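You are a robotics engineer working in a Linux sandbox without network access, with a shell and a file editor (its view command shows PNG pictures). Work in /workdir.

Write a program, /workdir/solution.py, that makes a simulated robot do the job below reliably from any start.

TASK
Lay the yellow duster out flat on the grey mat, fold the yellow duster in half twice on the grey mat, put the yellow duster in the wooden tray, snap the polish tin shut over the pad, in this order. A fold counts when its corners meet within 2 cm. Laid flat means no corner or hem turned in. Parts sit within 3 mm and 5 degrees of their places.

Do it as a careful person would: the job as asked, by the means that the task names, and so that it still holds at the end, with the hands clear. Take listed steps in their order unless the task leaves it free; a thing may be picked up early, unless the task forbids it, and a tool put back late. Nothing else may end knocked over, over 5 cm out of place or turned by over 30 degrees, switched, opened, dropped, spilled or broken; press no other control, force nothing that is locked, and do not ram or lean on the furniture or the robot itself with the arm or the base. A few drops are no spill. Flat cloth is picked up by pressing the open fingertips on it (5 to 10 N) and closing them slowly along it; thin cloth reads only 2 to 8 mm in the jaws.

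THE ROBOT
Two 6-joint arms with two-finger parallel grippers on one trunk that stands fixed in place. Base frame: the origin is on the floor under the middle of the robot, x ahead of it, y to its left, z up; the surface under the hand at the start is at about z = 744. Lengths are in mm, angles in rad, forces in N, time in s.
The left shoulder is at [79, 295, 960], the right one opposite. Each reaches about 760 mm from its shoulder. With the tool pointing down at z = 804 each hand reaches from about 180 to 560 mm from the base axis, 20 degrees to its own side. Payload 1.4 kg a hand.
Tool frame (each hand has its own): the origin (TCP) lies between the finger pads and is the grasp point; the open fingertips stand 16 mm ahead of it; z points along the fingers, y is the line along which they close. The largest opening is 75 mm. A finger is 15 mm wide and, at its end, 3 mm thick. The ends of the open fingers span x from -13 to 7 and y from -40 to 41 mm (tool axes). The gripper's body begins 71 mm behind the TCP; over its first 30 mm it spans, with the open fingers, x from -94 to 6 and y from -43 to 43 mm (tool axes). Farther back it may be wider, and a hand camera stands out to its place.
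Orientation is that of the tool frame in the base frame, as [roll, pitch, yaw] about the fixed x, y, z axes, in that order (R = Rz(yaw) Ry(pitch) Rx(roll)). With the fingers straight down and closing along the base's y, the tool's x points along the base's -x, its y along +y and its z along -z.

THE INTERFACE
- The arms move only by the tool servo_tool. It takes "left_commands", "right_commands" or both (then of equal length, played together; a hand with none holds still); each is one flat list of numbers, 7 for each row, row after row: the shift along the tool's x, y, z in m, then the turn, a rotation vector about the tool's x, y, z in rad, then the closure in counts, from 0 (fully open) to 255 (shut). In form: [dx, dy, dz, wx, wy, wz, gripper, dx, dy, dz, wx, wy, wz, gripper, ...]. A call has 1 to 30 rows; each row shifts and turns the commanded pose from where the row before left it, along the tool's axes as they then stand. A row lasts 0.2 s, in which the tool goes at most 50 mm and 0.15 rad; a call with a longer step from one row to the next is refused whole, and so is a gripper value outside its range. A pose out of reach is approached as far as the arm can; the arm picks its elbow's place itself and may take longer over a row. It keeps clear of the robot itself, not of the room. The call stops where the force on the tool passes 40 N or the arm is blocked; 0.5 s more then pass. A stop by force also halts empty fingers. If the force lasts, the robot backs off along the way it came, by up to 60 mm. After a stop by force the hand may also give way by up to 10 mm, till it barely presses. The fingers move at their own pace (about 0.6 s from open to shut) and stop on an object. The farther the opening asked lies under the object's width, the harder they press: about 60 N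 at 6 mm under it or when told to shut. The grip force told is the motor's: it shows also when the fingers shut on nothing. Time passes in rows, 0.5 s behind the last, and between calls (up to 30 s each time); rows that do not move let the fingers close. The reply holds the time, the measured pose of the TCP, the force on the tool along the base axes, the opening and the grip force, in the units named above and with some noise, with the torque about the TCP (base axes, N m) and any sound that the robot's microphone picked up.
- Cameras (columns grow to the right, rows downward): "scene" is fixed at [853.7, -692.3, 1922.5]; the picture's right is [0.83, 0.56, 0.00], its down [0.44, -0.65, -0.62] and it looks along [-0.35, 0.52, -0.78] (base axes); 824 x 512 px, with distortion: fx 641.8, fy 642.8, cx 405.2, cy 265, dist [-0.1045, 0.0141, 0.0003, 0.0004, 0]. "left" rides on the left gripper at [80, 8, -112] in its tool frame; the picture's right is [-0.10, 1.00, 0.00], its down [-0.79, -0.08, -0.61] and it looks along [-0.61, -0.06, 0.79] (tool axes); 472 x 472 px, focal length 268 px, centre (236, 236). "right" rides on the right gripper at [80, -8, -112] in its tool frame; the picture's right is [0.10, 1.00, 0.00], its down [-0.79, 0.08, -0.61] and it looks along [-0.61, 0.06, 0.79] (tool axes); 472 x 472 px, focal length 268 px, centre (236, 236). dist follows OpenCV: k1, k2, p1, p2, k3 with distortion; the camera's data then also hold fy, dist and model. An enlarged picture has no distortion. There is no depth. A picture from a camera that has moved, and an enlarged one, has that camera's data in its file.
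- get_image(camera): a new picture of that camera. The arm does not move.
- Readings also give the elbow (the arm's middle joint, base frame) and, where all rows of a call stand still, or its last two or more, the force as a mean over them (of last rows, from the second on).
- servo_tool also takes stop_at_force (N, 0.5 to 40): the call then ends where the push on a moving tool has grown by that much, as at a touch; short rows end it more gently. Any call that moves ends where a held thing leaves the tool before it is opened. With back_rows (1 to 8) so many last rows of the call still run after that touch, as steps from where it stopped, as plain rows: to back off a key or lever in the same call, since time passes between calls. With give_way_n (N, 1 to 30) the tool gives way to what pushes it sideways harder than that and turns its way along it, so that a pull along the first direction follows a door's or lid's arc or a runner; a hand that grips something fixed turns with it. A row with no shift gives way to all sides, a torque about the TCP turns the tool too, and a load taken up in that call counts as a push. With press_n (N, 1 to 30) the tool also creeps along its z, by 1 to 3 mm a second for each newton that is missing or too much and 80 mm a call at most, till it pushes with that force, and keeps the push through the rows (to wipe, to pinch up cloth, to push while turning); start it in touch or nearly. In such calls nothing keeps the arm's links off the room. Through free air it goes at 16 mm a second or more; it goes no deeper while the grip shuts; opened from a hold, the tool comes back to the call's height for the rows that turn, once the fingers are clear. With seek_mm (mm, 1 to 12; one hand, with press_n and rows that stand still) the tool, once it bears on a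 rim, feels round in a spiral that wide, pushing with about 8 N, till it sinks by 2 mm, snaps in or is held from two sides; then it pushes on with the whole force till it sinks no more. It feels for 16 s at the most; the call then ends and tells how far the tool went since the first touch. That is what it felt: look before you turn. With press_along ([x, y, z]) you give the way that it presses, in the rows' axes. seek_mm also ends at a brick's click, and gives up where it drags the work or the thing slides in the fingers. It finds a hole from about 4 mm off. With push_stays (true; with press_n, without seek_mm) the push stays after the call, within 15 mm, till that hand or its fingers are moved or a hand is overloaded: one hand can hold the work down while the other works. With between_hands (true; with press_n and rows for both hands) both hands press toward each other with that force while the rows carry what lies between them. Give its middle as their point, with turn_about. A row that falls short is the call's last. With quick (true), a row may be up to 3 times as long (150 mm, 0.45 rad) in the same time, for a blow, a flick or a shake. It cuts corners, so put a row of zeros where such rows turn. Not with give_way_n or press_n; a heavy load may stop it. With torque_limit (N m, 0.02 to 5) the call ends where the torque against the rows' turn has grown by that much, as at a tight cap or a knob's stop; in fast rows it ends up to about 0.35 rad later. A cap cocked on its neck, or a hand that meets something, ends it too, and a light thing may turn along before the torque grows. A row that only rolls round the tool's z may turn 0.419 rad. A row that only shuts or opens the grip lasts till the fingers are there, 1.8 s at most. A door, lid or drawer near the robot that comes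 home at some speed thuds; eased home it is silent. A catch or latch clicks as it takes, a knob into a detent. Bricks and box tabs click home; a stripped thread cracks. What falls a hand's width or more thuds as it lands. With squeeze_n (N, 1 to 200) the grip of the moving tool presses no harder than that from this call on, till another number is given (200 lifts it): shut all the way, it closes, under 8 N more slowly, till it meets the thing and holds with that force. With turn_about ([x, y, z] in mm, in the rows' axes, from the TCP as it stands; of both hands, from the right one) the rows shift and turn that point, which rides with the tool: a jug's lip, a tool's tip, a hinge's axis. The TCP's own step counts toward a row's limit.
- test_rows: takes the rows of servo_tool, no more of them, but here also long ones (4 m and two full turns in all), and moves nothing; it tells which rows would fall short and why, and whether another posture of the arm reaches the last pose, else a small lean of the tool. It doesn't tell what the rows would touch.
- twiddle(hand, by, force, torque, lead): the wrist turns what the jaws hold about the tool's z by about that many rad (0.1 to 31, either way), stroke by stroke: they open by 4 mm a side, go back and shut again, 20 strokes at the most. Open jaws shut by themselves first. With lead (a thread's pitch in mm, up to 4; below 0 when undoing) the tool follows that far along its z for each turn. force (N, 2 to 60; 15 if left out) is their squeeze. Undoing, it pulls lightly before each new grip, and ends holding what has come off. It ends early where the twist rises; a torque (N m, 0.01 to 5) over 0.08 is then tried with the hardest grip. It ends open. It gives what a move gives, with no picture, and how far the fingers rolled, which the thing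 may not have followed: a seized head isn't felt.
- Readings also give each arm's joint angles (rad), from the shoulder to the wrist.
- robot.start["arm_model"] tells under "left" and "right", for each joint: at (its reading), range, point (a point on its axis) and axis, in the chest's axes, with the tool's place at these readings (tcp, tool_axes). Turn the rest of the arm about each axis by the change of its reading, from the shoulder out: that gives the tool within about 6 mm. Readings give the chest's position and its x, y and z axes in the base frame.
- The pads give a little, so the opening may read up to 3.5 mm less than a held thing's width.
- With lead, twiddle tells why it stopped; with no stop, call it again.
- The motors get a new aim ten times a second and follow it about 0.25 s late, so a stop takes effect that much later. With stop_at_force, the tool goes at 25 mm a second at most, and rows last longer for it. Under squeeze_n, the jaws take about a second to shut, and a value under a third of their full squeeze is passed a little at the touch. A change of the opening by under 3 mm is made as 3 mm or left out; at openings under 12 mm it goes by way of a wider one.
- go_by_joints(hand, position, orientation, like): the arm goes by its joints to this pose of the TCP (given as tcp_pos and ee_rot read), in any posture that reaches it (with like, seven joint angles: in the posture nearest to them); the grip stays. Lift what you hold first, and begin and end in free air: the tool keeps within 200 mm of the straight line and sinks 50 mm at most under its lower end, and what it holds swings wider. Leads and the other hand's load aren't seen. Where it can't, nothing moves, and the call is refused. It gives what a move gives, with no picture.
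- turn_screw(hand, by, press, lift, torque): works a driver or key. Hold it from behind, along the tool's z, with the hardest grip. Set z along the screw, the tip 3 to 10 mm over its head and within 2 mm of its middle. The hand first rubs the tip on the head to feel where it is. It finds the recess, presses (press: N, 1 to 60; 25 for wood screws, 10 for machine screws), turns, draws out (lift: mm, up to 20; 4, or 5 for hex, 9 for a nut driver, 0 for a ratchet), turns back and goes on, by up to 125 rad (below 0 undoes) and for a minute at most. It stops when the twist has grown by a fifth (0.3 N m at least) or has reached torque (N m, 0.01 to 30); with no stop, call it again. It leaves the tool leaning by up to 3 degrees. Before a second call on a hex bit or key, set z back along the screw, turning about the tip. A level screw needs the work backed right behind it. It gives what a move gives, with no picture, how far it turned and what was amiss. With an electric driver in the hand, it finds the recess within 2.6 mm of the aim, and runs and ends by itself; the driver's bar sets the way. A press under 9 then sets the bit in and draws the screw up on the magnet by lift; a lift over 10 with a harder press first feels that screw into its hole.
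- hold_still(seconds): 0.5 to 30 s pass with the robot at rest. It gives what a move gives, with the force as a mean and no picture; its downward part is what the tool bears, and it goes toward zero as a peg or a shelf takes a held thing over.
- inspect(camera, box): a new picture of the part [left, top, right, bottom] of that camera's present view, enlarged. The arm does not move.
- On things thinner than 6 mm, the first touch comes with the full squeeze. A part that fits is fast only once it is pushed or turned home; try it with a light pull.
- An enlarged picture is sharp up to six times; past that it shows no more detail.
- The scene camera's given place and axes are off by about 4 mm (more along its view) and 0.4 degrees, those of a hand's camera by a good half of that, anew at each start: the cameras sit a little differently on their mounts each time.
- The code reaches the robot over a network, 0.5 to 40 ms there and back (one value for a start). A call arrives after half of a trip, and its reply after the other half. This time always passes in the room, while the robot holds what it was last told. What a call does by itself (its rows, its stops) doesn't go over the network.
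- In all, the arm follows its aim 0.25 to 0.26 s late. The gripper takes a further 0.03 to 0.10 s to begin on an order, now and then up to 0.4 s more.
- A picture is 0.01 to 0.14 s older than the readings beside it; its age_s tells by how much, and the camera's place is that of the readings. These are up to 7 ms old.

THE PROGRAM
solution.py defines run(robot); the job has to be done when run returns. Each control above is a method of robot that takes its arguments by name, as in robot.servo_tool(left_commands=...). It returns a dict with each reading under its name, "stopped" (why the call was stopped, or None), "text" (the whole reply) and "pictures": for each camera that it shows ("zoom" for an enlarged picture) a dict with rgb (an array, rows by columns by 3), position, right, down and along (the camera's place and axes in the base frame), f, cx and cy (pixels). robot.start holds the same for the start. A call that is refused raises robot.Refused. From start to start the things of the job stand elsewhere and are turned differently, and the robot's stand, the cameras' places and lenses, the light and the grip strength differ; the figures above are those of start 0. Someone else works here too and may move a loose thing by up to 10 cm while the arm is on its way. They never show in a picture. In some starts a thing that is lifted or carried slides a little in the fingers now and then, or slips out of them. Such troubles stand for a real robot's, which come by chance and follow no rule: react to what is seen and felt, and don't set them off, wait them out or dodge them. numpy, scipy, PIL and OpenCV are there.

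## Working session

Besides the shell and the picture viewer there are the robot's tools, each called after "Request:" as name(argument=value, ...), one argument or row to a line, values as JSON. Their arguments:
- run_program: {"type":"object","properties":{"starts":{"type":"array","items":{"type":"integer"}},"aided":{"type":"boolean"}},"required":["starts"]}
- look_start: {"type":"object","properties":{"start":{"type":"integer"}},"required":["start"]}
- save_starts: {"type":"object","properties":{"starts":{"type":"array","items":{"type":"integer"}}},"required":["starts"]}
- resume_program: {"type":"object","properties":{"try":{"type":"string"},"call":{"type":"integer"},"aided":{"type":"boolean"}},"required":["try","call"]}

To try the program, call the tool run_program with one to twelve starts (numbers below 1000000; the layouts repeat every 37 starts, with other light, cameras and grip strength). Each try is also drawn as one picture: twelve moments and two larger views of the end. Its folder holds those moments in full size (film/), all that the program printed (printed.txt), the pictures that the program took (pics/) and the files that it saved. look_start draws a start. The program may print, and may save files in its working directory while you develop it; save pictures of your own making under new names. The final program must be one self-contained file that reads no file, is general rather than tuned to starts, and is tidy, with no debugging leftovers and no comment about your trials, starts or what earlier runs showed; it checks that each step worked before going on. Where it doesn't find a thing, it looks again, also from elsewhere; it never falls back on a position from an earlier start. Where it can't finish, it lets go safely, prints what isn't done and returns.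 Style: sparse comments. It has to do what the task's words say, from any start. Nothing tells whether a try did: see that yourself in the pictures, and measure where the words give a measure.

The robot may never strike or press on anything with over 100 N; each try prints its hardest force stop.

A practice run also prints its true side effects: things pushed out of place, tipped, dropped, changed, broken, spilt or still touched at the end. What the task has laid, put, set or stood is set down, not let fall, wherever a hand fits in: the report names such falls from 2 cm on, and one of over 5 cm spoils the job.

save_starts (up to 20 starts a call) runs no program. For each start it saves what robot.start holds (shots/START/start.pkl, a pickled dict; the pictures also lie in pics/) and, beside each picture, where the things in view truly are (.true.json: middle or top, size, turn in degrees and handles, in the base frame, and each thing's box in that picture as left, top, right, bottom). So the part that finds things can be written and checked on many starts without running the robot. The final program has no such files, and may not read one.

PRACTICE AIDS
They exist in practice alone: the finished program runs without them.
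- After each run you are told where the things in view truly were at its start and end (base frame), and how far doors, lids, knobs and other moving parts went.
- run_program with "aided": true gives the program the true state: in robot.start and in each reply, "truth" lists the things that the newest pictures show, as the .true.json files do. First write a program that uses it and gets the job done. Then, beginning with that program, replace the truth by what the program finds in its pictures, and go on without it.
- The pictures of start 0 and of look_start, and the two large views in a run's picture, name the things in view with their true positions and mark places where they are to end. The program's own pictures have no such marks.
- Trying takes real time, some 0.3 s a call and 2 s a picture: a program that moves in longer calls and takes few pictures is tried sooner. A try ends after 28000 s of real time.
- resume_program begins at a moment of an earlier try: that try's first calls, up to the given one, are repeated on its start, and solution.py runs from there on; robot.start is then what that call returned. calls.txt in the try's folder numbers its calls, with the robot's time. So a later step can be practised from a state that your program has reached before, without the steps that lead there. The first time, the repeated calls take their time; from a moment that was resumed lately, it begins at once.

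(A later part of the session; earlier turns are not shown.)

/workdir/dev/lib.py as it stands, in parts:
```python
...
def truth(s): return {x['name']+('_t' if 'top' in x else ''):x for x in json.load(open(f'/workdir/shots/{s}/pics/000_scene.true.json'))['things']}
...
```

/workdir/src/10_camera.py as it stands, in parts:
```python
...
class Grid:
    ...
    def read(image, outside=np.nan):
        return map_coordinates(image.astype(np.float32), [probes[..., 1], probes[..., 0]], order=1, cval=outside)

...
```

```bash
cd /workdir; cat dev/x6.py; cat dev/x7.py; cat dev/seq.py dev/mt.py dev/lib.py
```

```text
import random
class Pinch:
    """Where the inner finger bears, the way from it to the outer one, and the gap between them."""
    def __init__(s, inner, out, gap, slide, name): s.inner, s.out, s.gap, s.slide, s.name = inner, out, gap, slide, name; s.centre = inner + out * gap / 2

def plan_pinch(tip, other, v):
    if v == 'G' or tip.quality < .55:
        return Pinch(tip.point + 48 * tip.inward, -tip.inward, 44, 1, 'G')
    if v == 'D': return Pinch(tip.point + 28 * tip.inward, -tip.inward, 34, 1, v)
    sign = 1 if across(tip.inward) @ (other - tip.point) > 0 else -1
    along, side = (toward(heading(tip.inward) + k * sign * tip.angle / 2) for k in (1, -1))
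    inner, gap, slide = {'A': (41, 36, 1), 'B': (32, 40, 1), 'C': (32, 40, 0), 'E': (41, 36, 0)}[v]
    return Pinch(tip.point + 8 * side + inner * along, -along, gap, slide, v)

class Spreader(Bench):
    def on_mat(self, point):
        return (abs(self.mat.local(point)) < MAT_HALF - [8, 15]).all()

    def pinch_pose(self, hand, pinch, near=None, play=.45):
        rig, tip = self.rig, at(pinch.centre, MAT_Z)
        square = heading(pinch.out) + np.pi / 2
        near = bearing(hand, tip) / 2 if near is None else near
        options = [(square + flip + swing, tilt, 1.5 * abs(swing) + abs(tilt - 0.1) + 0.5 * abs(wrap(square + flip + swing - near)))
                   for flip in (0, np.pi) for swing in np.linspace(-play, play, 7) for tilt in np.arange(-0.3, 0.66, 0.05)]
        for azimuth, tilt, _ in sorted(options, key=lambda option: option[2]):
            R = tool(azimuth, tilt)
            if rig.reaches(hand, tip, R) and rig.reaches(hand, tip + 60 * UP, R, 0.02):
                return tip + at(toward(azimuth), 0) * 4 * np.sign(tilt), R

    def choose_pair(self, outline, v):
        tips = [t for t in outline.tips() if self.on_mat(t.point + 15 * t.inward)]
        def merit(pair):
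            a, b = pair
            return a.quality + b.quality + a.link(b) + b.link(a) + 0.5 * min(norm(a.point - b.point) / 340, 1) + 0.1 * unit(a.point - b.point)[1]
        pairs = [p for p in itertools.permutations(tips, 2) if norm(p[0].point - p[1].point) > 170 and unit(p[0].point - p[1].point)[1] > -0.15]
        for a, b in sorted(pairs, key=merit, reverse=True)[:40]:
            for w in (v, 'G'):
                poses = {LEFT: self.pinch_pose(LEFT, plan_pinch(a, b.point, w)), RIGHT: self.pinch_pose(RIGHT, plan_pinch(b, a.point, w))}
                if all(poses.values()) and clearance(poses) > 35:
                    note('pair', a.point, b.point, 'q', float(a.quality), float(b.quality), 'merit', float(merit((a, b))), 'clear', float(clearance(poses)), w)
                    return {LEFT: a, RIGHT: b}, w

    def press(self, hand, goal=(None, None, None), rows=5, force=8):
        down = [round(float(v), 3) for v in -UP @ self.rig.pose(hand)[1]]
        return self.rig.move({hand: goal}, rows=rows, press_n=force, press_along=down)

    def nip(self, hand, pinch, pose):
        rig = self.rig; tip, R = pose
        for height in (30, 5):
            rig.move({hand: (tip + height * UP, R, closure(pinch.gap))}, step=30)
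        self.press(hand); log = []; last = 0
        for _ in range(5):
            f = rig.force(hand)[2]; R = rig.pose(hand)[1]
            tq = rig.torque(hand) @ R[:, 0] / max(f, 6) / (pinch.gap / 2 + 3) * 1000
            log.append(f'{f:.0f}N {tq:.1f} {np.degrees(R[2,1]):.1f}deg z{rig.tip(hand)[2]:.0f}')
            if f < 4 and len(log) < 2: self.press(hand, rows=4); continue
            if abs(tq) < .5: break
            step = .022 * np.sign(tq) * (.5 if last * tq < 0 else 1)
            self.press(hand, (None, R @ turn([step, 0, 0]), None), rows=2)
            if last * tq < 0: break
            last = tq
        err = (rig.tip(hand) - tip)[:2]
        R = rig.pose(hand)[1]; way = at(R[:2, 1] * np.sign(R[:2, 1] @ -pinch.out), 0)
        self.press(hand, (rig.tip(hand) + way * pinch.gap / 2 * pinch.slide, None, SHUT), rows=7)
        if rig.grip[hand] < SHUT or rig.gap(hand) > 4: rig.move({hand: (None, None, SHUT)})
        note('NIP', hand, pinch.name, '=>', rig.gap(hand), 'at', tip[:2], 'err', err, 'slid', float((rig.tip(hand) - tip) @ way), log)
        self.held[hand] = (pinch, np.sign(R[:2, 1] @ pinch.out))

    def take(self, pair, v, others=None):
        rig = self.rig; self.held = {}
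        others = others or {LEFT: pair[RIGHT].point, RIGHT: pair[LEFT].point}
        poses = {h: self.pinch_pose(h, plan_pinch(t, others[h], v)) for h, t in pair.items()}
        rig.go({h: [(p + 130 * UP, R, OPEN), (p + 70 * UP, R, OPEN)] for h, (p, R) in poses.items()}, rest=1)
        tips = self.outline(list(pair), [t.point for t in pair.values()]).tips()
        for h in pair:
            for attempt in range(3):
                near = min(tips, key=lambda t: norm(t.point - pair[h].point))
                if norm(near.point - pair[h].point) > 30: near = pair[h]
                near.quality = pair[h].quality
                pinch = plan_pinch(near, others[h], v if attempt == 0 else random.choice('ABCDE') if attempt == 1 else 'G')
                pose = self.pinch_pose(h, pinch, attitude(h, *rig.pose(h))[2]) or poses[h]
                self.nip(h, pinch, pose); snap(self, f'{pinch.name} {rig.gap(h)}', h)
                if self.holds(h): break
                rig.move({h: [(rig.tip(h) + 20 * UP, None, None), (pose[0] + 70 * UP, None, OPEN)]}, rest=1)
                tips = self.outline([h], [pair[h].point]).tips()
            else: return False
        return True

    def stretch(self, most):
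        rig = self.rig
        while True:
            span = rig.tip(RIGHT) - rig.tip(LEFT)
            pull = (rig.force(LEFT) - rig.force(RIGHT)) @ unit(span) / 2
            if pull > 3 or norm(span) > most or not all(map(self.holds, HANDS)):
                note('stretch', norm(span), float(pull))
                return norm(span) - 2 * max(pull - 1, 0)
            rig.move({RIGHT: (rig.tip(RIGHT) + (20 if pull < 1.3 else 10) * unit(span), None, None)})

    def set_down(self, hands):
        rig = self.rig
        rig.move({h: (None, None, None) for h in hands}, rows=4, press_n=4)
        rig.move({h: (rig.tip(h) + at(rig.pose(h)[1][:, 1], 0) * self.held[h][1] * self.held[h][0].gap / 2, None, closure(self.held[h][0].gap)) for h in hands}, rows=6, press_n=4)
        note('opened', *[rig.tip(h) for h in hands])
        rig.move({h: (rig.tip(h) + 90 * UP, None, None) for h in hands})

    def spread(self, pair, v):
        rig = self.rig
        if not self.take(pair, v):
            note('MISSED'); self.let_go(HANDS); return
        line = rig.tip(LEFT) - rig.tip(RIGHT); D = norm(line)
        turned = wrap(self.work.yaw + np.pi / 2 - heading(line))
        az = {h: float(np.clip(attitude(h, *rig.pose(h))[2] + turned, *lim)) for h, lim in ((LEFT, (-1.6, 0.9)), (RIGHT, (-1.3, 1.5)))}
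        note('azimuths', az, 'turned', turned)
        def both(x, z, D):
            y = min(-35, (D - 430) * 0.5) if D < 430 else 0
            y = max(y, -45)
            return {LEFT: (self.spot(x, y, z), tool(az[LEFT]), None), RIGHT: (self.spot(x, y - D, z), tool(az[RIGHT]), None)}
        def path(*stops): return {h: [s[h] for s in stops] for h in HANDS}
        X = self.work.origin[0]
        rig.go(path({h: (rig.tip(h) + 100 * UP, None, None) for h in HANDS}, both(540 - X, 370, D - 5)))
        D = self.stretch(450); snap(self, 'taut')
        H = float(np.interp(D, (320, 440), (345, 260)))
        rig.go(path(both(715 - X, H + 40, D)), rest=2)
        rig.go(path(both(690 - X, H - 10, D), both(520 - X, H - 130, D), both(40, 45, D), both(22, 6, D)), step=38)
        self.set_down(HANDS)

    def drag(self, outline):
        rig = self.rig
        shift = self.spot(150, -130)[:2] - outline.centre
        tips = [t for t in outline.tips() if self.on_mat(t.point + 15 * t.inward) and self.pinch_pose(RIGHT, plan_pinch(t, None, 'G'))]
        tip = max(tips, key=lambda t: t.point @ unit(shift))
        rig.go({LEFT: (vec(330, 300, 1050), tool(0, .2), OPEN)})
        if self.take({RIGHT: tip}, 'G', {RIGHT: outline.centre}):
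            start = rig.tip(RIGHT); end = start + at(shift + 60 * unit(shift), 0)
            rig.go({RIGHT: [(start + 60 * UP, None, None), (end + 60 * UP, None, None), (end + 10 * UP, None, None)]})
        self.let_go([RIGHT])

def main(robot):
    b = ready(robot, Spreader); k = 0; random.seed(str(b.mat.origin))
    while True:
        o = b.survey(); note('SURVEY')
        if _S['time'] > 175: break
        choice = b.choose_pair(o, random.choice('ABCDE'))
        try:
            if choice: b.spread(*choice)
            else: note('NO PAIR'); b.drag(o)
        except Setback as e: note('SETBACK', e); b.let_go(HANDS)
def main(robot):
    b=ready(robot); rig=b.rig; K=[0]
    b.rig.go({RIGHT:(vec(330,-330,1000),tool(0,.2),OPEN),LEFT:(*rig.viewpoint(LEFT,at(b.mat.world((-170,400)),740),330,0.0),OPEN)},rest=1)
    def keep(tag,view):
        K[0]+=1; _p.dump(dict(tag=tag,rgb=view.rgb,position=view.position,axes=view.axes,focal=view.focal,centre=view.centre,dist=view.dist,hidden=view.hidden,truth=_S['truth'],pose=rig.pose(LEFT),gap=rig.gap(LEFT),mat=b.mat.origin),open(f'k{K[0]:02d}.pkl','wb'))
        cv2.imwrite(f'k{K[0]:02d}.jpg',view.rgb[...,::-1])
    keep('over',rig.look(LEFT))
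    keep('scene',rig.zoom_on([at(b.mat.world(p),740) for p in ((-260,230),(-260,620),(160,230),(160,620))]))
    P={n:vec(*true(f)['centre'][:2]) for n,f in (('pad','round pad'),('tin','polish tin'),('lid','polish tin lid'))}
    def orient(n):
        p=P[n]; best=[]
        for az in np.arange(-2,2,.1):
            R=tool(az)
            if all(rig.reaches(LEFT,at(p,z),R) for z in (742,860)):
                room=min(norm(p+s*45*R[:2,1]-q) for s in (-1,1) for m,q in P.items() if m!=n)
                best.append((-min(room,60)+8*abs(az-bearing(LEFT,p)),az))
        return tool(min(best)[1])
    def close(tag,p,z):
        v=rig.look(LEFT); keep(tag,v); c=v.project(at(p,z)); h=100
        keep(tag+'_zoom',rig.look(LEFT,np.clip([*(c-h),*(c+h)],0,471)))
    def press(force,rows=4,**k): return rig.move({LEFT:(None,None,None)},rows=rows,press_n=force,**k)
    def fetch(n,top,lift,gap):
        R=orient(n); p=P[n]
        rig.go({LEFT:[(at(p,860),R,closure(gap)),(at(p,top+45),R,None)]},rest=1); close(n,p,top)
        rig.go({LEFT:(at(p,750),R,None)},step=25); rig.settle({LEFT:(at(p,749),R,None)},1)
        press(4); z=rig.tip(LEFT)[2]; note('touch',n,rig.tip(LEFT),rig.force(LEFT))
        rig.move({LEFT:(rig.tip(LEFT)+(lift+4)*UP,None,None)})
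        rig.move({LEFT:(None,None,SHUT)},rows=2,squeeze_n=15 if n=='pad' else 30); h=rig.tip(LEFT)[2]-z; note('held',n,rig.gap(LEFT),'h',float(h))
        rig.go({LEFT:(at(p,850),R,None)},rest=1); close(n+'_held',p,850)
        note(true('round pad' if n=='pad' else 'polish tin lid'),rig.tip(LEFT))
        return h
    h=fetch('pad',757,9,56)
    R=orient('tin'); p=P['tin']; back=-45*R[:,0]
    rig.go({LEFT:(at(p,850)+back,R,None)},rest=1); close('tin_pad',p,786)
    rig.go({LEFT:(at(p,792+h),R,None)},step=25); rig.settle({LEFT:(at(p,792+h),R,None)},.7); close('tin_over',p,786)
    press(3,rows=8); note('down',rig.tip(LEFT),rig.force(LEFT)); press(3,rows=5); note('down',rig.tip(LEFT),rig.force(LEFT))
    rig.move({LEFT:(None,None,closure(rig.gap(LEFT)+6))},rows=2); note('gap',rig.gap(LEFT))
    rig.go({LEFT:(at(p,850),R,None)},step=25,rest=1); close('tin_filled',p,786); note(true('round pad'),true('polish tin'))
    h=fetch('lid',753,3,75)
    P['tin']=p=vec(*true('polish tin')['centre'][:2])
    rig.go({LEFT:(at(p,850)+back,R,None)},rest=1); close('tin_lid',p,786)
    rig.go({LEFT:(at(p,793+h),R,None)},step=25); rig.settle({LEFT:(at(p,793+h),R,None)},.7); close('lid_over',p,786); note(true('polish tin lid'),true('polish tin'),rig.tip(LEFT))
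    press(25,rows=8,seek_mm=5); note('seek',rig.tip(LEFT),rig.force(LEFT),rig.state['text'][-400:])
    close('lid_on',p,786); note(true('polish tin lid'),true('polish tin'))
    rig.move({LEFT:(None,None,OPEN)},rows=1)
    rig.go({LEFT:[(at(p,840),R,None),(None,None,SHUT),(at(p,800),R,None)]},step=25)
    press(30,rows=10); note('pushed',rig.tip(LEFT),rig.force(LEFT),rig.state['text'][-300:])
    rig.go({LEFT:[(at(p,850),R,None),(None,None,OPEN)]},rest=1); close('shut',p,790); note(true('polish tin lid'),true('polish tin'))
import sys,re,glob,cv2,numpy as np
run,H=sys.argv[1],int(sys.argv[2]); rows=[]
for s in sys.argv[3:]:
    d=f'runs/{run}_start{s}'; L=[l for l in open(d+'/log.txt') if not l.startswith('  #')]; ims=[]; tag=''
    for i,l in enumerate(L):
        if l.startswith('NIP'): tag+=l.split()[1][0]+l.split()[2]+' '
        if l.startswith('SURVEY') and L[i-1].startswith('VIEW'):
            v=int(L[i-1].split()[1])
            if v==1: continue
            im=cv2.resize(cv2.imread(f'{d}/v{v:02d}.jpg')[110:450,100:470],(H*37//34,H),interpolation=cv2.INTER_AREA)
            cv2.putText(im,f'{s} v{v} {tag}',(3,14),0,.45,(255,255,255),1); ims.append(im); tag=''
    if ims: rows.append(np.hstack(ims))
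if len(rows)>6:
    W=max(r.shape[1] for r in rows); rows=[np.pad(r,((0,0),(0,W-r.shape[1]),(0,0))) for r in rows]; rows+=[rows[0]*0]*(len(rows)%2)
    rows=[np.hstack(rows[i:i+2]) for i in range(0,len(rows),2)]
W=max(r.shape[1] for r in rows)
cv2.imwrite('view/a.jpg',np.vstack([np.pad(r,((0,0),(0,W-r.shape[1]),(0,0))) for r in rows]))
import sys,glob,cv2,numpy as np,os
# mt.py out H cols files...
out,H,cols=sys.argv[1],int(sys.argv[2]),int(sys.argv[3]); fs=sys.argv[4:]
ims=[]
for f in fs:
    i=cv2.imread(f); i=cv2.resize(i,(int(i.shape[1]*H/i.shape[0]),H),interpolation=cv2.INTER_AREA)
    cv2.putText(i,f.replace('runs/','').replace('start','').replace('.jpg','').replace('.png',''),(3,14),0,.45,(255,255,255),1); ims.append(i)
rows=[np.hstack(ims[i:i+cols]) for i in range(0,len(ims),cols)]
W=max(r.shape[1] for r in rows)
cv2.imwrite(out,np.vstack([np.pad(r,((0,0),(0,W-r.shape[1]),(0,0))) for r in rows]))
import glob,pickle,json,time,sys,os
for _f in sorted(glob.glob('/workdir/src/*.py')): exec(compile(open(_f).read(),_f,'exec'))
np.set_printoptions(linewidth=200,suppress=True,precision=1)
def truth(s): return {x['name']+('_t' if 'top' in x else ''):x for x in json.load(open(f'/workdir/shots/{s}/pics/000_scene.true.json'))['things']}
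def shot(s): return pickle.load(open(f'/workdir/shots/{s}/start.pkl','rb'))
```

View /workdir/start0/pics/000_scene.png

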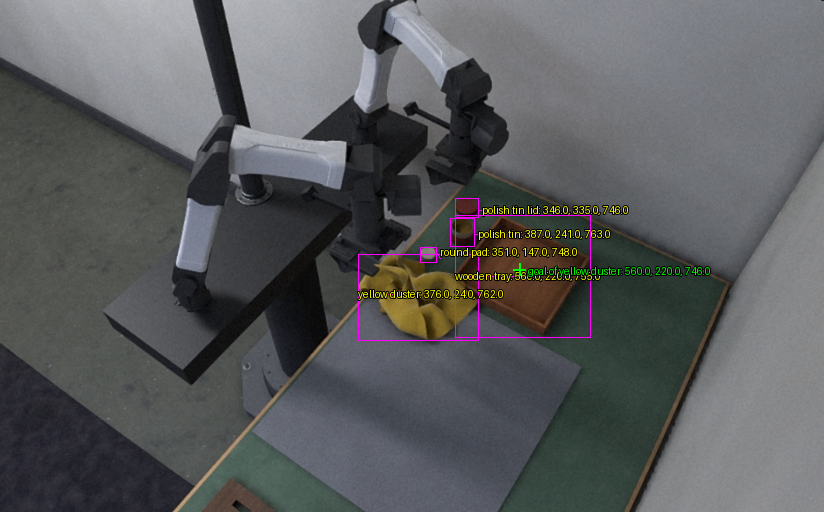

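```bash
cd /workdir; ls runs; nproc; free -g; python3 -c "
exec(open('dev/lib.py').read())
import os
print(sorted(map(int,os.listdir('shots'))))
print(json.dumps(truth(0),indent=0)[:3000].replace('\n',' '))
"
```

```text
002_start1
004_start2
005_start11
005_start2
005_start22
006_start11
006_start2
006_start22
006_start3
007_start11
007_start2
007_start22
007_start3
008_start11
008_start2
008_start3
009_start0
009_start11
009_start2
009_start22
009_start3
009_start5
010_start0
010_start11
010_start2
010_start22
010_start3
010_start5
011_start0
011_start11
011_start2
011_start22
011_start3
011_start5
012_start0
012_start1
012_start16
012_start2
012_start33
012_start9
013_start2
014_start0
014_start1
014_start11
014_start16
014_start2
014_start22
014_start3
014_start31
014_start33
014_start4
014_start8
014_start9
015_start11
015_start16
015_start18
015_start2
015_start3
2
               total        used        free      shared  buff/cache   available
Mem:               3           0           3           0           0           3
Swap:              0           0           0
[0, 1, 2, 3, 4, 5, 6, 7, 8, 9, 10, 11, 12, 13, 14, 15, 16, 17, 18, 19, 20, 21, 22, 23, 24, 25, 26, 27, 28, 29, 30, 31, 32, 33, 34, 35, 36]
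{ "yellow duster": { "name": "yellow duster", "centre": [ 376.0, 24.0, 762.0 ], "corners": [ [ 481.0, -58.0, 758.0 ], [ 519.0, 92.0, 756.0 ], [ 355.0, 119.0, 752.0 ], [ 278.0, -29.0, 766.0 ] ], "top_z": 800.0, "own_corners": [ [ 350.0, 71.0, 746.0 ], [ 274.0, -15.0, 731.0 ], [ 392.0, 24.0, 775.0 ], [ 497.0, 88.0, 741.0 ] ], "lies_open": 0.29, "box": [ 358, 254, 478, 340 ] }, "grey mat_t": { "name": "grey mat", "top": [ 545.0, -175.0, 744.0 ], "size": [ 496.0, 476.0 ], "yaw": -90.0 }, "wooden tray_t": { "name": "wooden tray", "top": [ 560.0, 220.0, 746.0 ], "size": [ 226.0, 226.0 ], "yaw": -90.0 }, "polish tin": { "name": "polish tin", "centre": [ 387.0, 241.0, 763.0 ], "size": [ 54.0, 54.0, 46.0 ], "yaw": -81.0, "tilt": 0, "foot_top_z": [ 740.0, 786.0 ], "box": [ 450, 218, 474, 246 ] }, "round pad": { "name": "round pad", "centre": [ 351.0, 147.0, 748.0 ], "size": [ 38.0, 38.0, 17.0 ], "yaw": 101.0, "tilt": 0, "foot_top_z": [ 740.0, 757.0 ], "box": [ 420, 247, 436, 262 ] }, "polish tin lid": { "name": "polish tin lid", "centre": [ 346.0, 335.0, 746.0 ], "size": [ 58.0, 58.0, 13.0 ], "yaw": -28.0, "tilt": 0, "foot_top_z": [ 740.0, 753.0 ], "box": [ 455, 198, 478, 217 ] }, "wooden tray": { "name": "wooden tray", "centre": [ 560.0, 220.0, 755.0 ], "size": [ 240.0, 240.0, 30.0 ], "yaw": -90.0, "tilt": 0, "foot_top_z": [ 740.0, 770.0 ], "box": [ 455, 215, 590, 337 ] } }
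```

```bash
cd /workdir; python3 dev/seq.py 014 190 1 2 3 4 8 9 11 16 22 31 33; python3 -c "
import cv2; print(cv2.imread('view/a.jpg').shape)"; grep -v '^  #' runs/014_start3/log.txt | cut -c1-220 | head -50
```

```text
(1140, 2060, 3)
calibrated left [ 0.7 -0.   0.1 -1.   0.2 -4.6] [ 5.3 -6.4 -3.8] [ 0.3  0.2 -0. ] [ 2.2 -2.4 -1.6] 235
calibrated right [ 0.1  0.7  0.1 -0.9 -0.2 -3.6] [ 2.5 -3.7  3.8] [ 0.1 -0.1 -0.1] [ 1.1  0.1 -1.5] 205
VIEW 1 #17 t=15 A=0.22 corners [[398, -18, 746], [331, -108, 746], [433, -54, 776], [549, -18, 746]] open 0.25 top 802.0
SURVEY
NO PAIR
VIEW 2 #21 t=20 A=0.23 corners [[398, -18, 746], [331, -108, 746], [433, -54, 776], [549, -18, 746]] open 0.25 top 802.0
NIP right G => 2.5 at [ 426.5 -132.5] err [-1.1  0.1] slid 10.89 ['8N -0.9 -0.1deg z745', '12N 0.3 1.4deg z745']
SNAP 3 G 2.5 corners [[397, -18, 746], [331, -107, 747], [410, -78, 772], [549, -18, 746]] open 0.24 top 801.0 [ 325.8  300.1 1049.9] [ 427.5 -121.2  744.9]
VIEW 4 #34 t=34 A=0.33 corners [[397, -19, 746], [334, -105, 745], [405, -137, 772], [549, -18, 746]] open 0.34 top 793.0
SURVEY
pair [562.  -37.6] [ 346.9 -128.4] q 0.13 0.35 merit 0.86 clear 39.63 B
VIEW 5 #38 t=37 A=0.34 corners [[397, -19, 746], [334, -105, 745], [405, -137, 772], [549, -18, 746]] open 0.34 top 793.0
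NIP left G => 2.2 at [542.1 -56.7] err [ 0.4 -2.1] slid 6.91 ['8N -0.8 0.2deg z744', '12N 0.4 0.9deg z744']
SNAP 6 G 2.2 corners [[397, -19, 746], [335, -105, 745], [409, -133, 769], [544, -29, 749]] open 0.33 top 793.0 [540.2 -67.8 745. ] [ 365.4 -115.2  816.8]
NIP right G => 3.1 at [ 360.1 -118.7] err [0.9 4. ] slid 21.39 ['9N -0.8 0.4deg z748', '12N -0.9 1.2deg z747', '10N -0.8 2.7deg z747', '9N -0.9 4.3deg z747', '11N 0.5 5.4deg z746']
SNAP 7 G 3.1 corners [[397, -20, 745], [333, -104, 745], [411, -130, 776], [543, -30, 750]] open 0.32 top 795.0 [539.8 -68.2 745. ] [367.7 -98.5 746.8]
azimuths {'left': 0.2953009289590751, 'right': 0.9866524501888515} turned 1.4
stretch 322.47 3.08
SNAP 8 taut corners [[384, -24, 745], [164, -108, 799], [357, -248, 745], [499, -48, 747]] open 0.45 top 845.0 [513.9 -69.1 796.2] [ 196.5 -121.5  818.7]
opened [318.9   4.9 743.1] [ 325.4 -333.7  747.4]
VIEW 9 #93 t=91 A=0.43 corners [[496, -180, 745], [290, -370, 770], [503, -178, 745], [295, -1, 745]] open 0.42 top 779.0
SURVEY
pair [ 500.2 -184. ] [ 291.7 -378. ] q 0.81 0.45 merit 2.43 clear 107.78 G
VIEW 10 #97 t=94 A=0.37 corners [[496, -180, 745], [290, -370, 770], [503, -178, 745], [295, -1, 745]] open 0.42 top 779.0
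NIP left G => 1.9 at [ 475.7 -184.5] err [ 1.3 -2.7] slid 6.73 ['8N 0.4 0.1deg z748']
SNAP 11 G 1.9 corners [[489, -189, 745], [288, -369, 769], [485, -195, 747], [302, -1, 745]] open 0.4 top 778.0 [ 472.7 -197.   748.8] [ 283.1 -352.2  815.5]
NIP right G => 3.4 at [ 304.8 -351.3] err [-0.1 -0.3] slid 12.11 ['11N -0.7 0.2deg z746', '9N 0.3 1.3deg z746']
SNAP 12 G 3.4 corners [[489, -189, 745], [278, -347, 756], [484, -195, 747], [302, -1, 745]] open 0.4 top 778.0 [ 472.2 -197.3  748.6] [ 302.6 -339.4  746.4]
azimuths {'left': -0.3893272898619511, 'right': 1.1606019870440543} turned 0.88
stretch 280.08 3.54
SNAP 13 taut corners [[604, -278, 856], [525, -305, 1120], [549, -16, 1088], [516, -4, 809]] open 0.1 top 1142.0 [ 546.2   -8.9 1100.6] [ 540.8 -288.5 1116.8]
opened [329.   14.5 744.2] [ 338.9 -285.8  745.7]
VIEW 14 #123 t=126 A=0.83 corners [[567, -328, 745], [336, -303, 760], [342, 21, 747], [587, 25, 745]] open 0.78 top 767.0
SURVEY
pair [582.5   9.4] [ 562.5 -328.1] q 0.88 0.85 merit 3.67 clear 174.14 D
VIEW 15 #127 t=130 A=0.74 corners [[567, -328, 745], [336, -303, 760], [342, 21, 747], [587, 25, 745]] open 0.78 top 767.0
NIP left D => 2.8 at [580.7   5.1] err [ 1.  -3.2] slid 11.39 ['10N 0.9 -0.5deg z743', '7N 1.1 -0.9deg z743', '7N 0.1 -2.3deg z742']
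SNAP 16 D 2.8 corners [[567, -328, 745], [336, -302, 760], [349, 21, 747], [574, 1, 745]] open 0.78 top 767.0 [576.3  -7.4 743.4] [ 560.5 -315.7  814.2]
NIP right D => 1.2 at [ 561.8 -314.2] err [ 0.7 -1. ] slid 6.49 ['7N -0.8 0.3deg z742', '9N 0.3 0.9deg z742']
SNAP 17 D 1.2 corners [[551, -314, 744], [345, -302, 759], [350, 20, 747], [574, 1, 745]] open 0.77 top 767.0 [576.4  -7.6 743.2] [ 558.2 -308.5  742.1]
azimuths {'left': -0.8254490471085395, 'right': 0.8999375816903852} turned 0.06
stretch 321.87 3.34
SNAP 18 taut corners [[543, -331, 1105], [558, -316, 783], [483, 9, 795], [532, -11, 1104]] open 0.1 top 1129.0 [ 539.8   -8.8 1107.6] [ 542.6 -330.7 1108.7]
opened [327.9   6.  743.9] [ 330.6 -331.5  745.5]
VIEW 19 #153 t=161 A=0.94 corners [[334, -326, 761], [651, -284, 749], [600, 65, 745], [336, 23, 749]] open 0.89 top 766.0
SURVEY
pair [596.3  50.9] [ 648.2 -287.8] q 0.73 0.96 merit 3.97 clear 183.07 B
VIEW 20 #157 t=165 A=0.53 corners [[334, -326, 761], [651, -284, 749], [600, 65, 745], [336, 23, 749]] open 0.89 top 766.0
NIP left B => 2.5 at [598.5  39.9] err [1.7 0.6] slid 16.6 ['8N 0.7 0.2deg z742', '11N 0.7 -1.0deg z742', '9N -0.8 -1.7deg z742']
SNAP 21 B 2.5 corners [[348, -321, 759], [654, -267, 748], [604, 32, 747], [344, 28, 749]] open 0.84 top 763.0 [605.   23.7 742. ] [ 643.  -279.9  814.6]
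```

View /workdir/view/a.jpg

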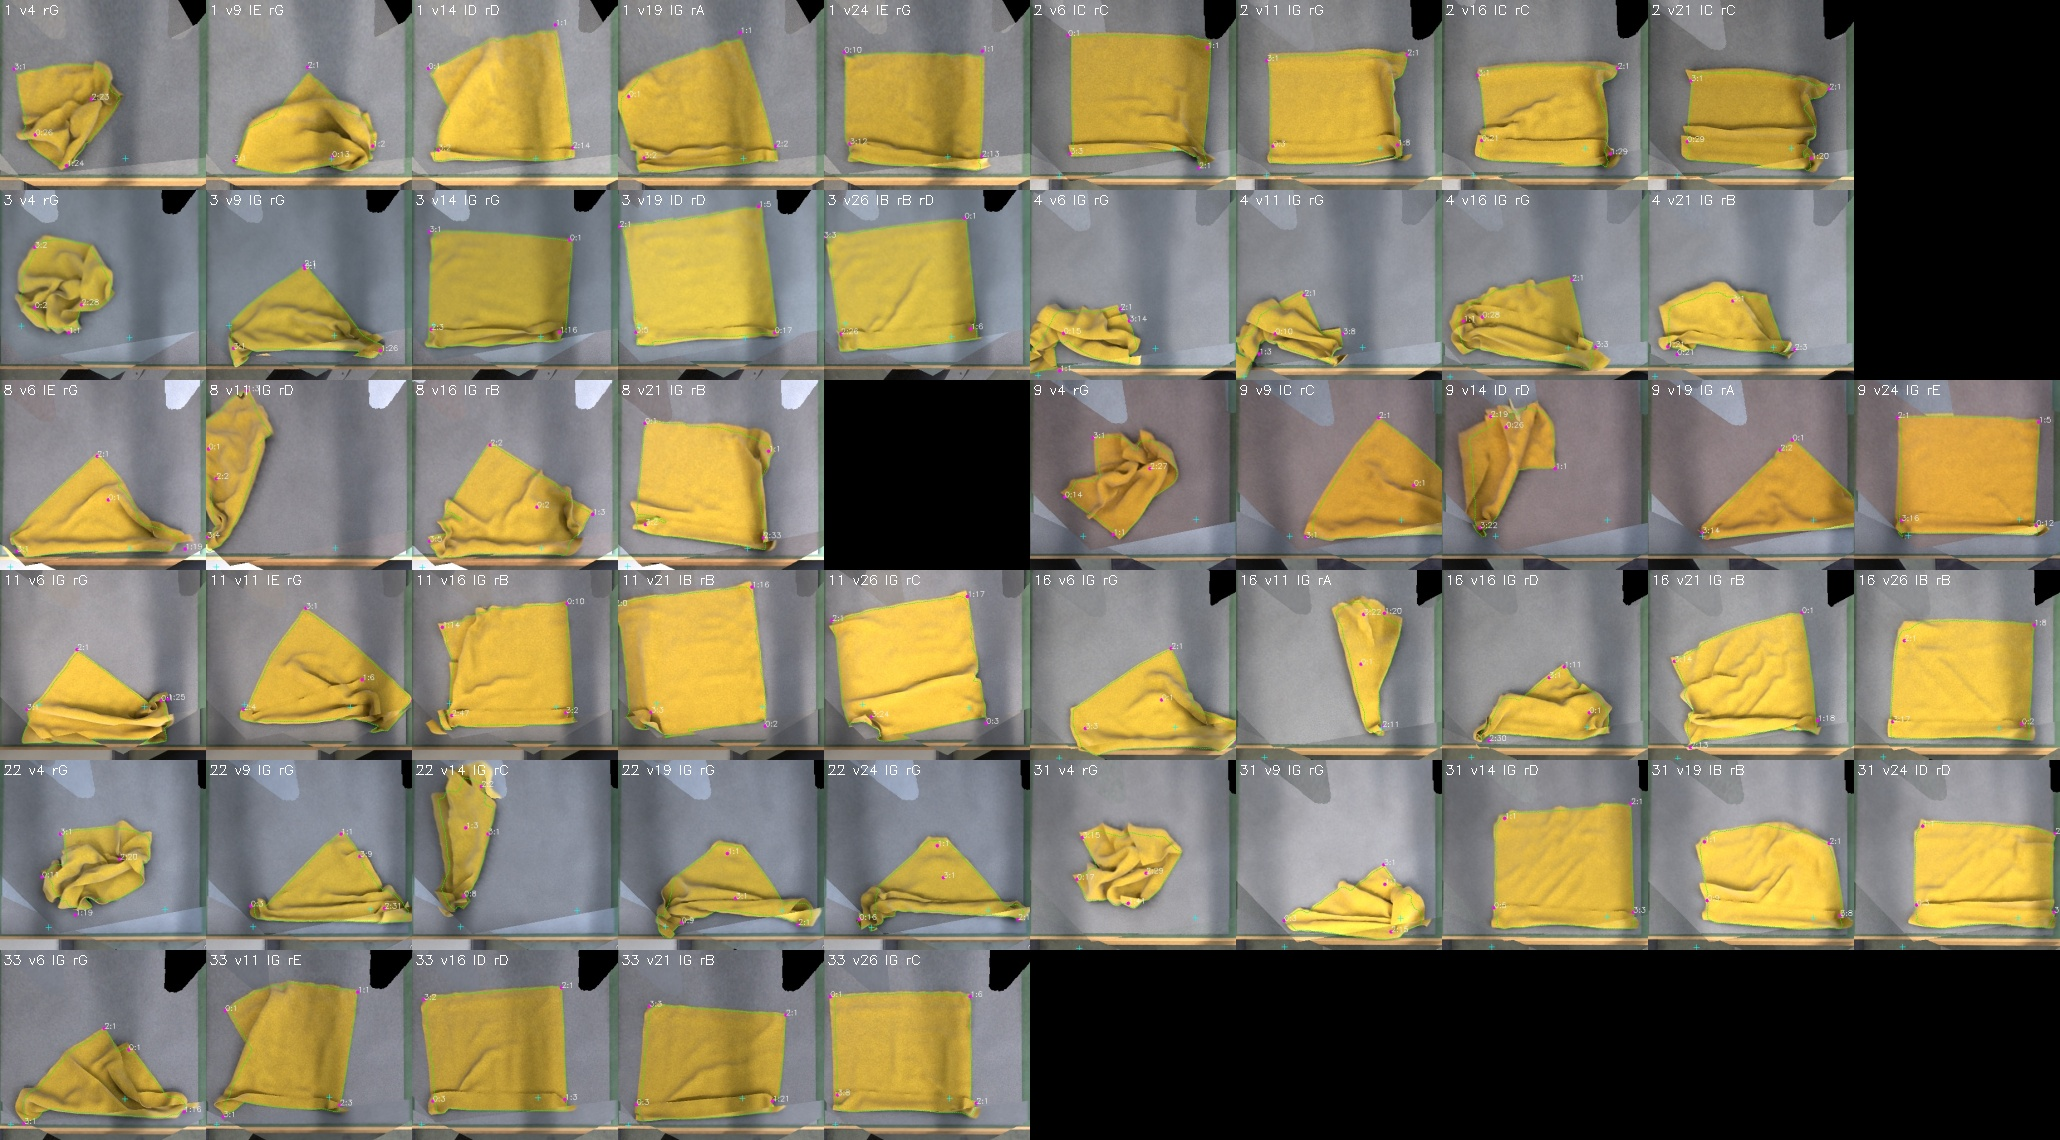

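```bash
cd /workdir; grep -v '^  #' runs/014_start2/log.txt | cut -c1-170 | grep -E 'pair|NIP|taut|stretch' ; python3 dev/mt.py view/a.jpg 330 5 runs/014_start2/v{06,08,09,10,11,13,14,15,16,21}.jpg; python3 -c "
exec(open('dev/lib.py').read())
import collections
c=collections.Counter(tuple(truth(s)['grey mat_t']['top'][:2]) for s in range(37)); print(sorted(c.items()))
for s in range(37):
    t=truth(s); m=np.array(t['grey mat_t']['top'][:2]); print(s,m,*[np.array(t[n]['centre'][:2])-m if n in t else None for n in ('round pad','polish tin','polish tin lid')],end=' | ' if s%2==0 else '\n')
"
```

```text
pair [578.   66.4] [428.8 -53.3] q 0.88 0.7 merit 1.93 clear 35.86 C
NIP left C => 3.2 at [567.7  53.8] err [-0.2 -1.2] slid 1.93 ['11N 0.9 -0.3deg z746', '6N 0.9 -1.3deg z746', '7N -0.8 -2.4deg z746']
NIP right C => 3.2 at [445.6 -51.6] err [-0.3  0.5] slid 4.32 ['9N -0.3 0.3deg z743']
stretch 320.25 4.97
SNAP 5 taut corners [[521, -6, 799], [531, -335, 814], [514, -296, 1101], [518, 9, 1118]] open 0.06 top 1136.0 [ 537.3    1.8 1118.4] [ 535.4 -318.3 1108.3]
pair [648.9  15.8] [ 636.9 -332.5] q 0.99 0.77 merit 3.2 clear 190.13 G
NIP left G => 1.8 at [634.3  -4.7] err [ 8.1 -5.8] slid 15.97 ['7N -0.7 -0.1deg z748', '9N 0.7 0.8deg z748']
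NIP right G => 2.2 at [ 617.6 -304.9] err [0.8 0.2] slid 11.13 ['8N 0.4 0.1deg z739']
stretch 285.01 3.36
SNAP 10 taut corners [[554, 5, 1085], [543, -272, 1105], [488, -319, 815], [509, 28, 805]] open 0.16 top 1135.0 [ 544.7    6.9 1106.6] [ 540.8 -278.1 1110.8]
pair [338.1  33. ] [ 346.5 -289.5] q 0.95 0.66 merit 3.14 clear 158.45 C
NIP left C => 2.8 at [343.  21.] err [-0.4 -0.7] slid 7.09 ['8N 0.9 -0.1deg z744', '10N 0.7 -1.4deg z744', '7N 0.2 -2.6deg z744']
NIP right C => 4.4 at [ 356.7 -279.7] err [-0.6  1.4] slid 4.25 ['10N -0.7 0.0deg z743', '11N -0.5 1.2deg z743', '6N 0.1 2.5deg z743']
stretch 300.81 3.65
SNAP 15 taut corners [[543, 13, 1144], [527, -294, 1135], [530, -337, 884], [530, 18, 877]] open 0.15 top 1148.0 [ 534.8    0.4 1113.3] [ 536.8 -300.4 1112.4]
pair [351.2  25.8] [ 327.3 -291.8] q 0.92 0.63 merit 3.01 clear 148.74 C
NIP left C => 2.8 at [358.3  14.9] err [-1.5  0.2] slid 5.53 ['9N 0.6 -0.3deg z744', '9N 0.7 -1.4deg z744', '7N -0.2 -2.8deg z744']
NIP right C => 3.4 at [ 347.3 -280.9] err [0.1 0. ] slid 9.55 ['8N -0.8 0.2deg z744', '7N -0.9 1.6deg z743', '8N 0.2 2.4deg z743']
stretch 283.68 4.5
SNAP 20 taut corners [[526, 18, 1154], [509, -274, 1133], [528, -343, 934], [534, 9, 904]] open 0.18 top 1154.0 [ 535.2    3.3 1113.7] [ 538.4 -280.3 1108.6]
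[((332.0, -226.0), 1), ((445.0, -225.0), 1), ((445.0, -125.0), 1), ((495.0, -175.0), 5), ((495.0, -125.0), 5), ((495.0, -75.0), 2), ((545.0, -225.0), 5), ((545.0, -175.0), 5), ((545.0, -125.0), 3), ((595.0, -225.0), 5), ((595.0, -125.0), 1), ((595.0, -75.0), 3)]
0 [ 545. -175.] [-194.  322.] [-158.  416.] [-199.  510.] | 1 [ 595. -225.] [-233.  292.] [-160.  360.] [-173.  484.]
2 [ 545. -125.] [-162.  318.] [-180.  426.] [-163.  554.] | 3 [ 495. -175.] [-157.  295.] [-226.  412.] [-162.  541.]
4 [ 545. -225.] [-210.  546.] [-151.  309.] [-169.  470.] | 5 [ 495. -125.] [-226.  296.] [-161.  385.] [-153.  488.]
6 [ 495. -175.] [-206.  293.] [-171.  372.] [-194.  484.] | 7 [ 595. -225.] [-157.  322.] [-195.  404.] [-144.  580.]
8 [ 545. -175.] [-159.  308.] [-175.  389.] [-162.  507.] | 9 [495. -75.] [-210.  295.] [-167.  376.] [-168.  487.]
10 [ 445. -225.] [-211.  302.] [-180.  417.] [-181.  568.] | 11 [ 495. -125.] [-150.  294.] [-160.  373.] [-195.  461.]
12 [ 545. -125.] [-171.  274.] [-165.  365.] [-185.  576.] | 13 [ 495. -175.] [-162.  392.] [-182.  310.] [-172.  536.]
14 [ 545. -175.] [-144.  359.] [-241.  381.] [-162.  483.] | 15 [ 495. -125.] [-40. 553.] [-163.  330.] [-181.  432.]
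16 [ 595. -125.] [-186.  327.] [-184.  529.] [-185.  438.] | 17 [ 545. -225.] [-168.  298.] [-192.  381.] [-187.  493.]
18 [ 595. -225.] [-210.  309.] [-177.  421.] [-97. 574.] | 19 [595. -75.] [-187.  282.] [-195.  361.] [-167.  448.]
20 [ 545. -175.] [-156.  308.] [-13. 569.] [-205.  418.] | 21 [ 545. -175.] [-208.  347.] [-180.  442.] [-147.  579.]
22 [495. -75.] [-167.  315.] [-196.  419.] [-191.  522.] | 23 [ 595. -225.] [-206.  310.] [-187.  383.] [-154.  571.]
24 [ 495. -175.] [-199.  311.] [-204.  412.] [-108.  591.] | 25 [ 545. -125.] [-174.  323.] [-157.  393.] [-178.  508.]
26 [ 495. -125.] [-204.  452.] [-183.  371.] [-184.  556.] | 27 [ 545. -225.] [-200.  353.] [-167.  440.] [-114.  574.]
28 [ 332. -226.] [113. 352.] [184. 462.] [293. 553.] | 29 [ 445. -125.] [-171.  291.] [-179.  367.] [-170.  531.]
30 [ 495. -175.] [-149.  496.] [-167.  374.] [-136.  599.] | 31 [595. -75.] [-160.  279.] [-192.  373.] [-182.  525.]
32 [ 545. -225.] [-157.  307.] [-158.  391.] [-62. 570.] | 33 [ 545. -225.] [-214.  327.] [-148.  335.] [-168.  450.]
34 [595. -75.] [-178.  287.] [-171.  392.] [-169.  521.] | 35 [ 595. -225.] [-179.  293.] [-192.  382.] [-156.  531.]
36 [ 495. -125.] [-146.  285.] [-167.  367.] [-178.  512.] | 
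```

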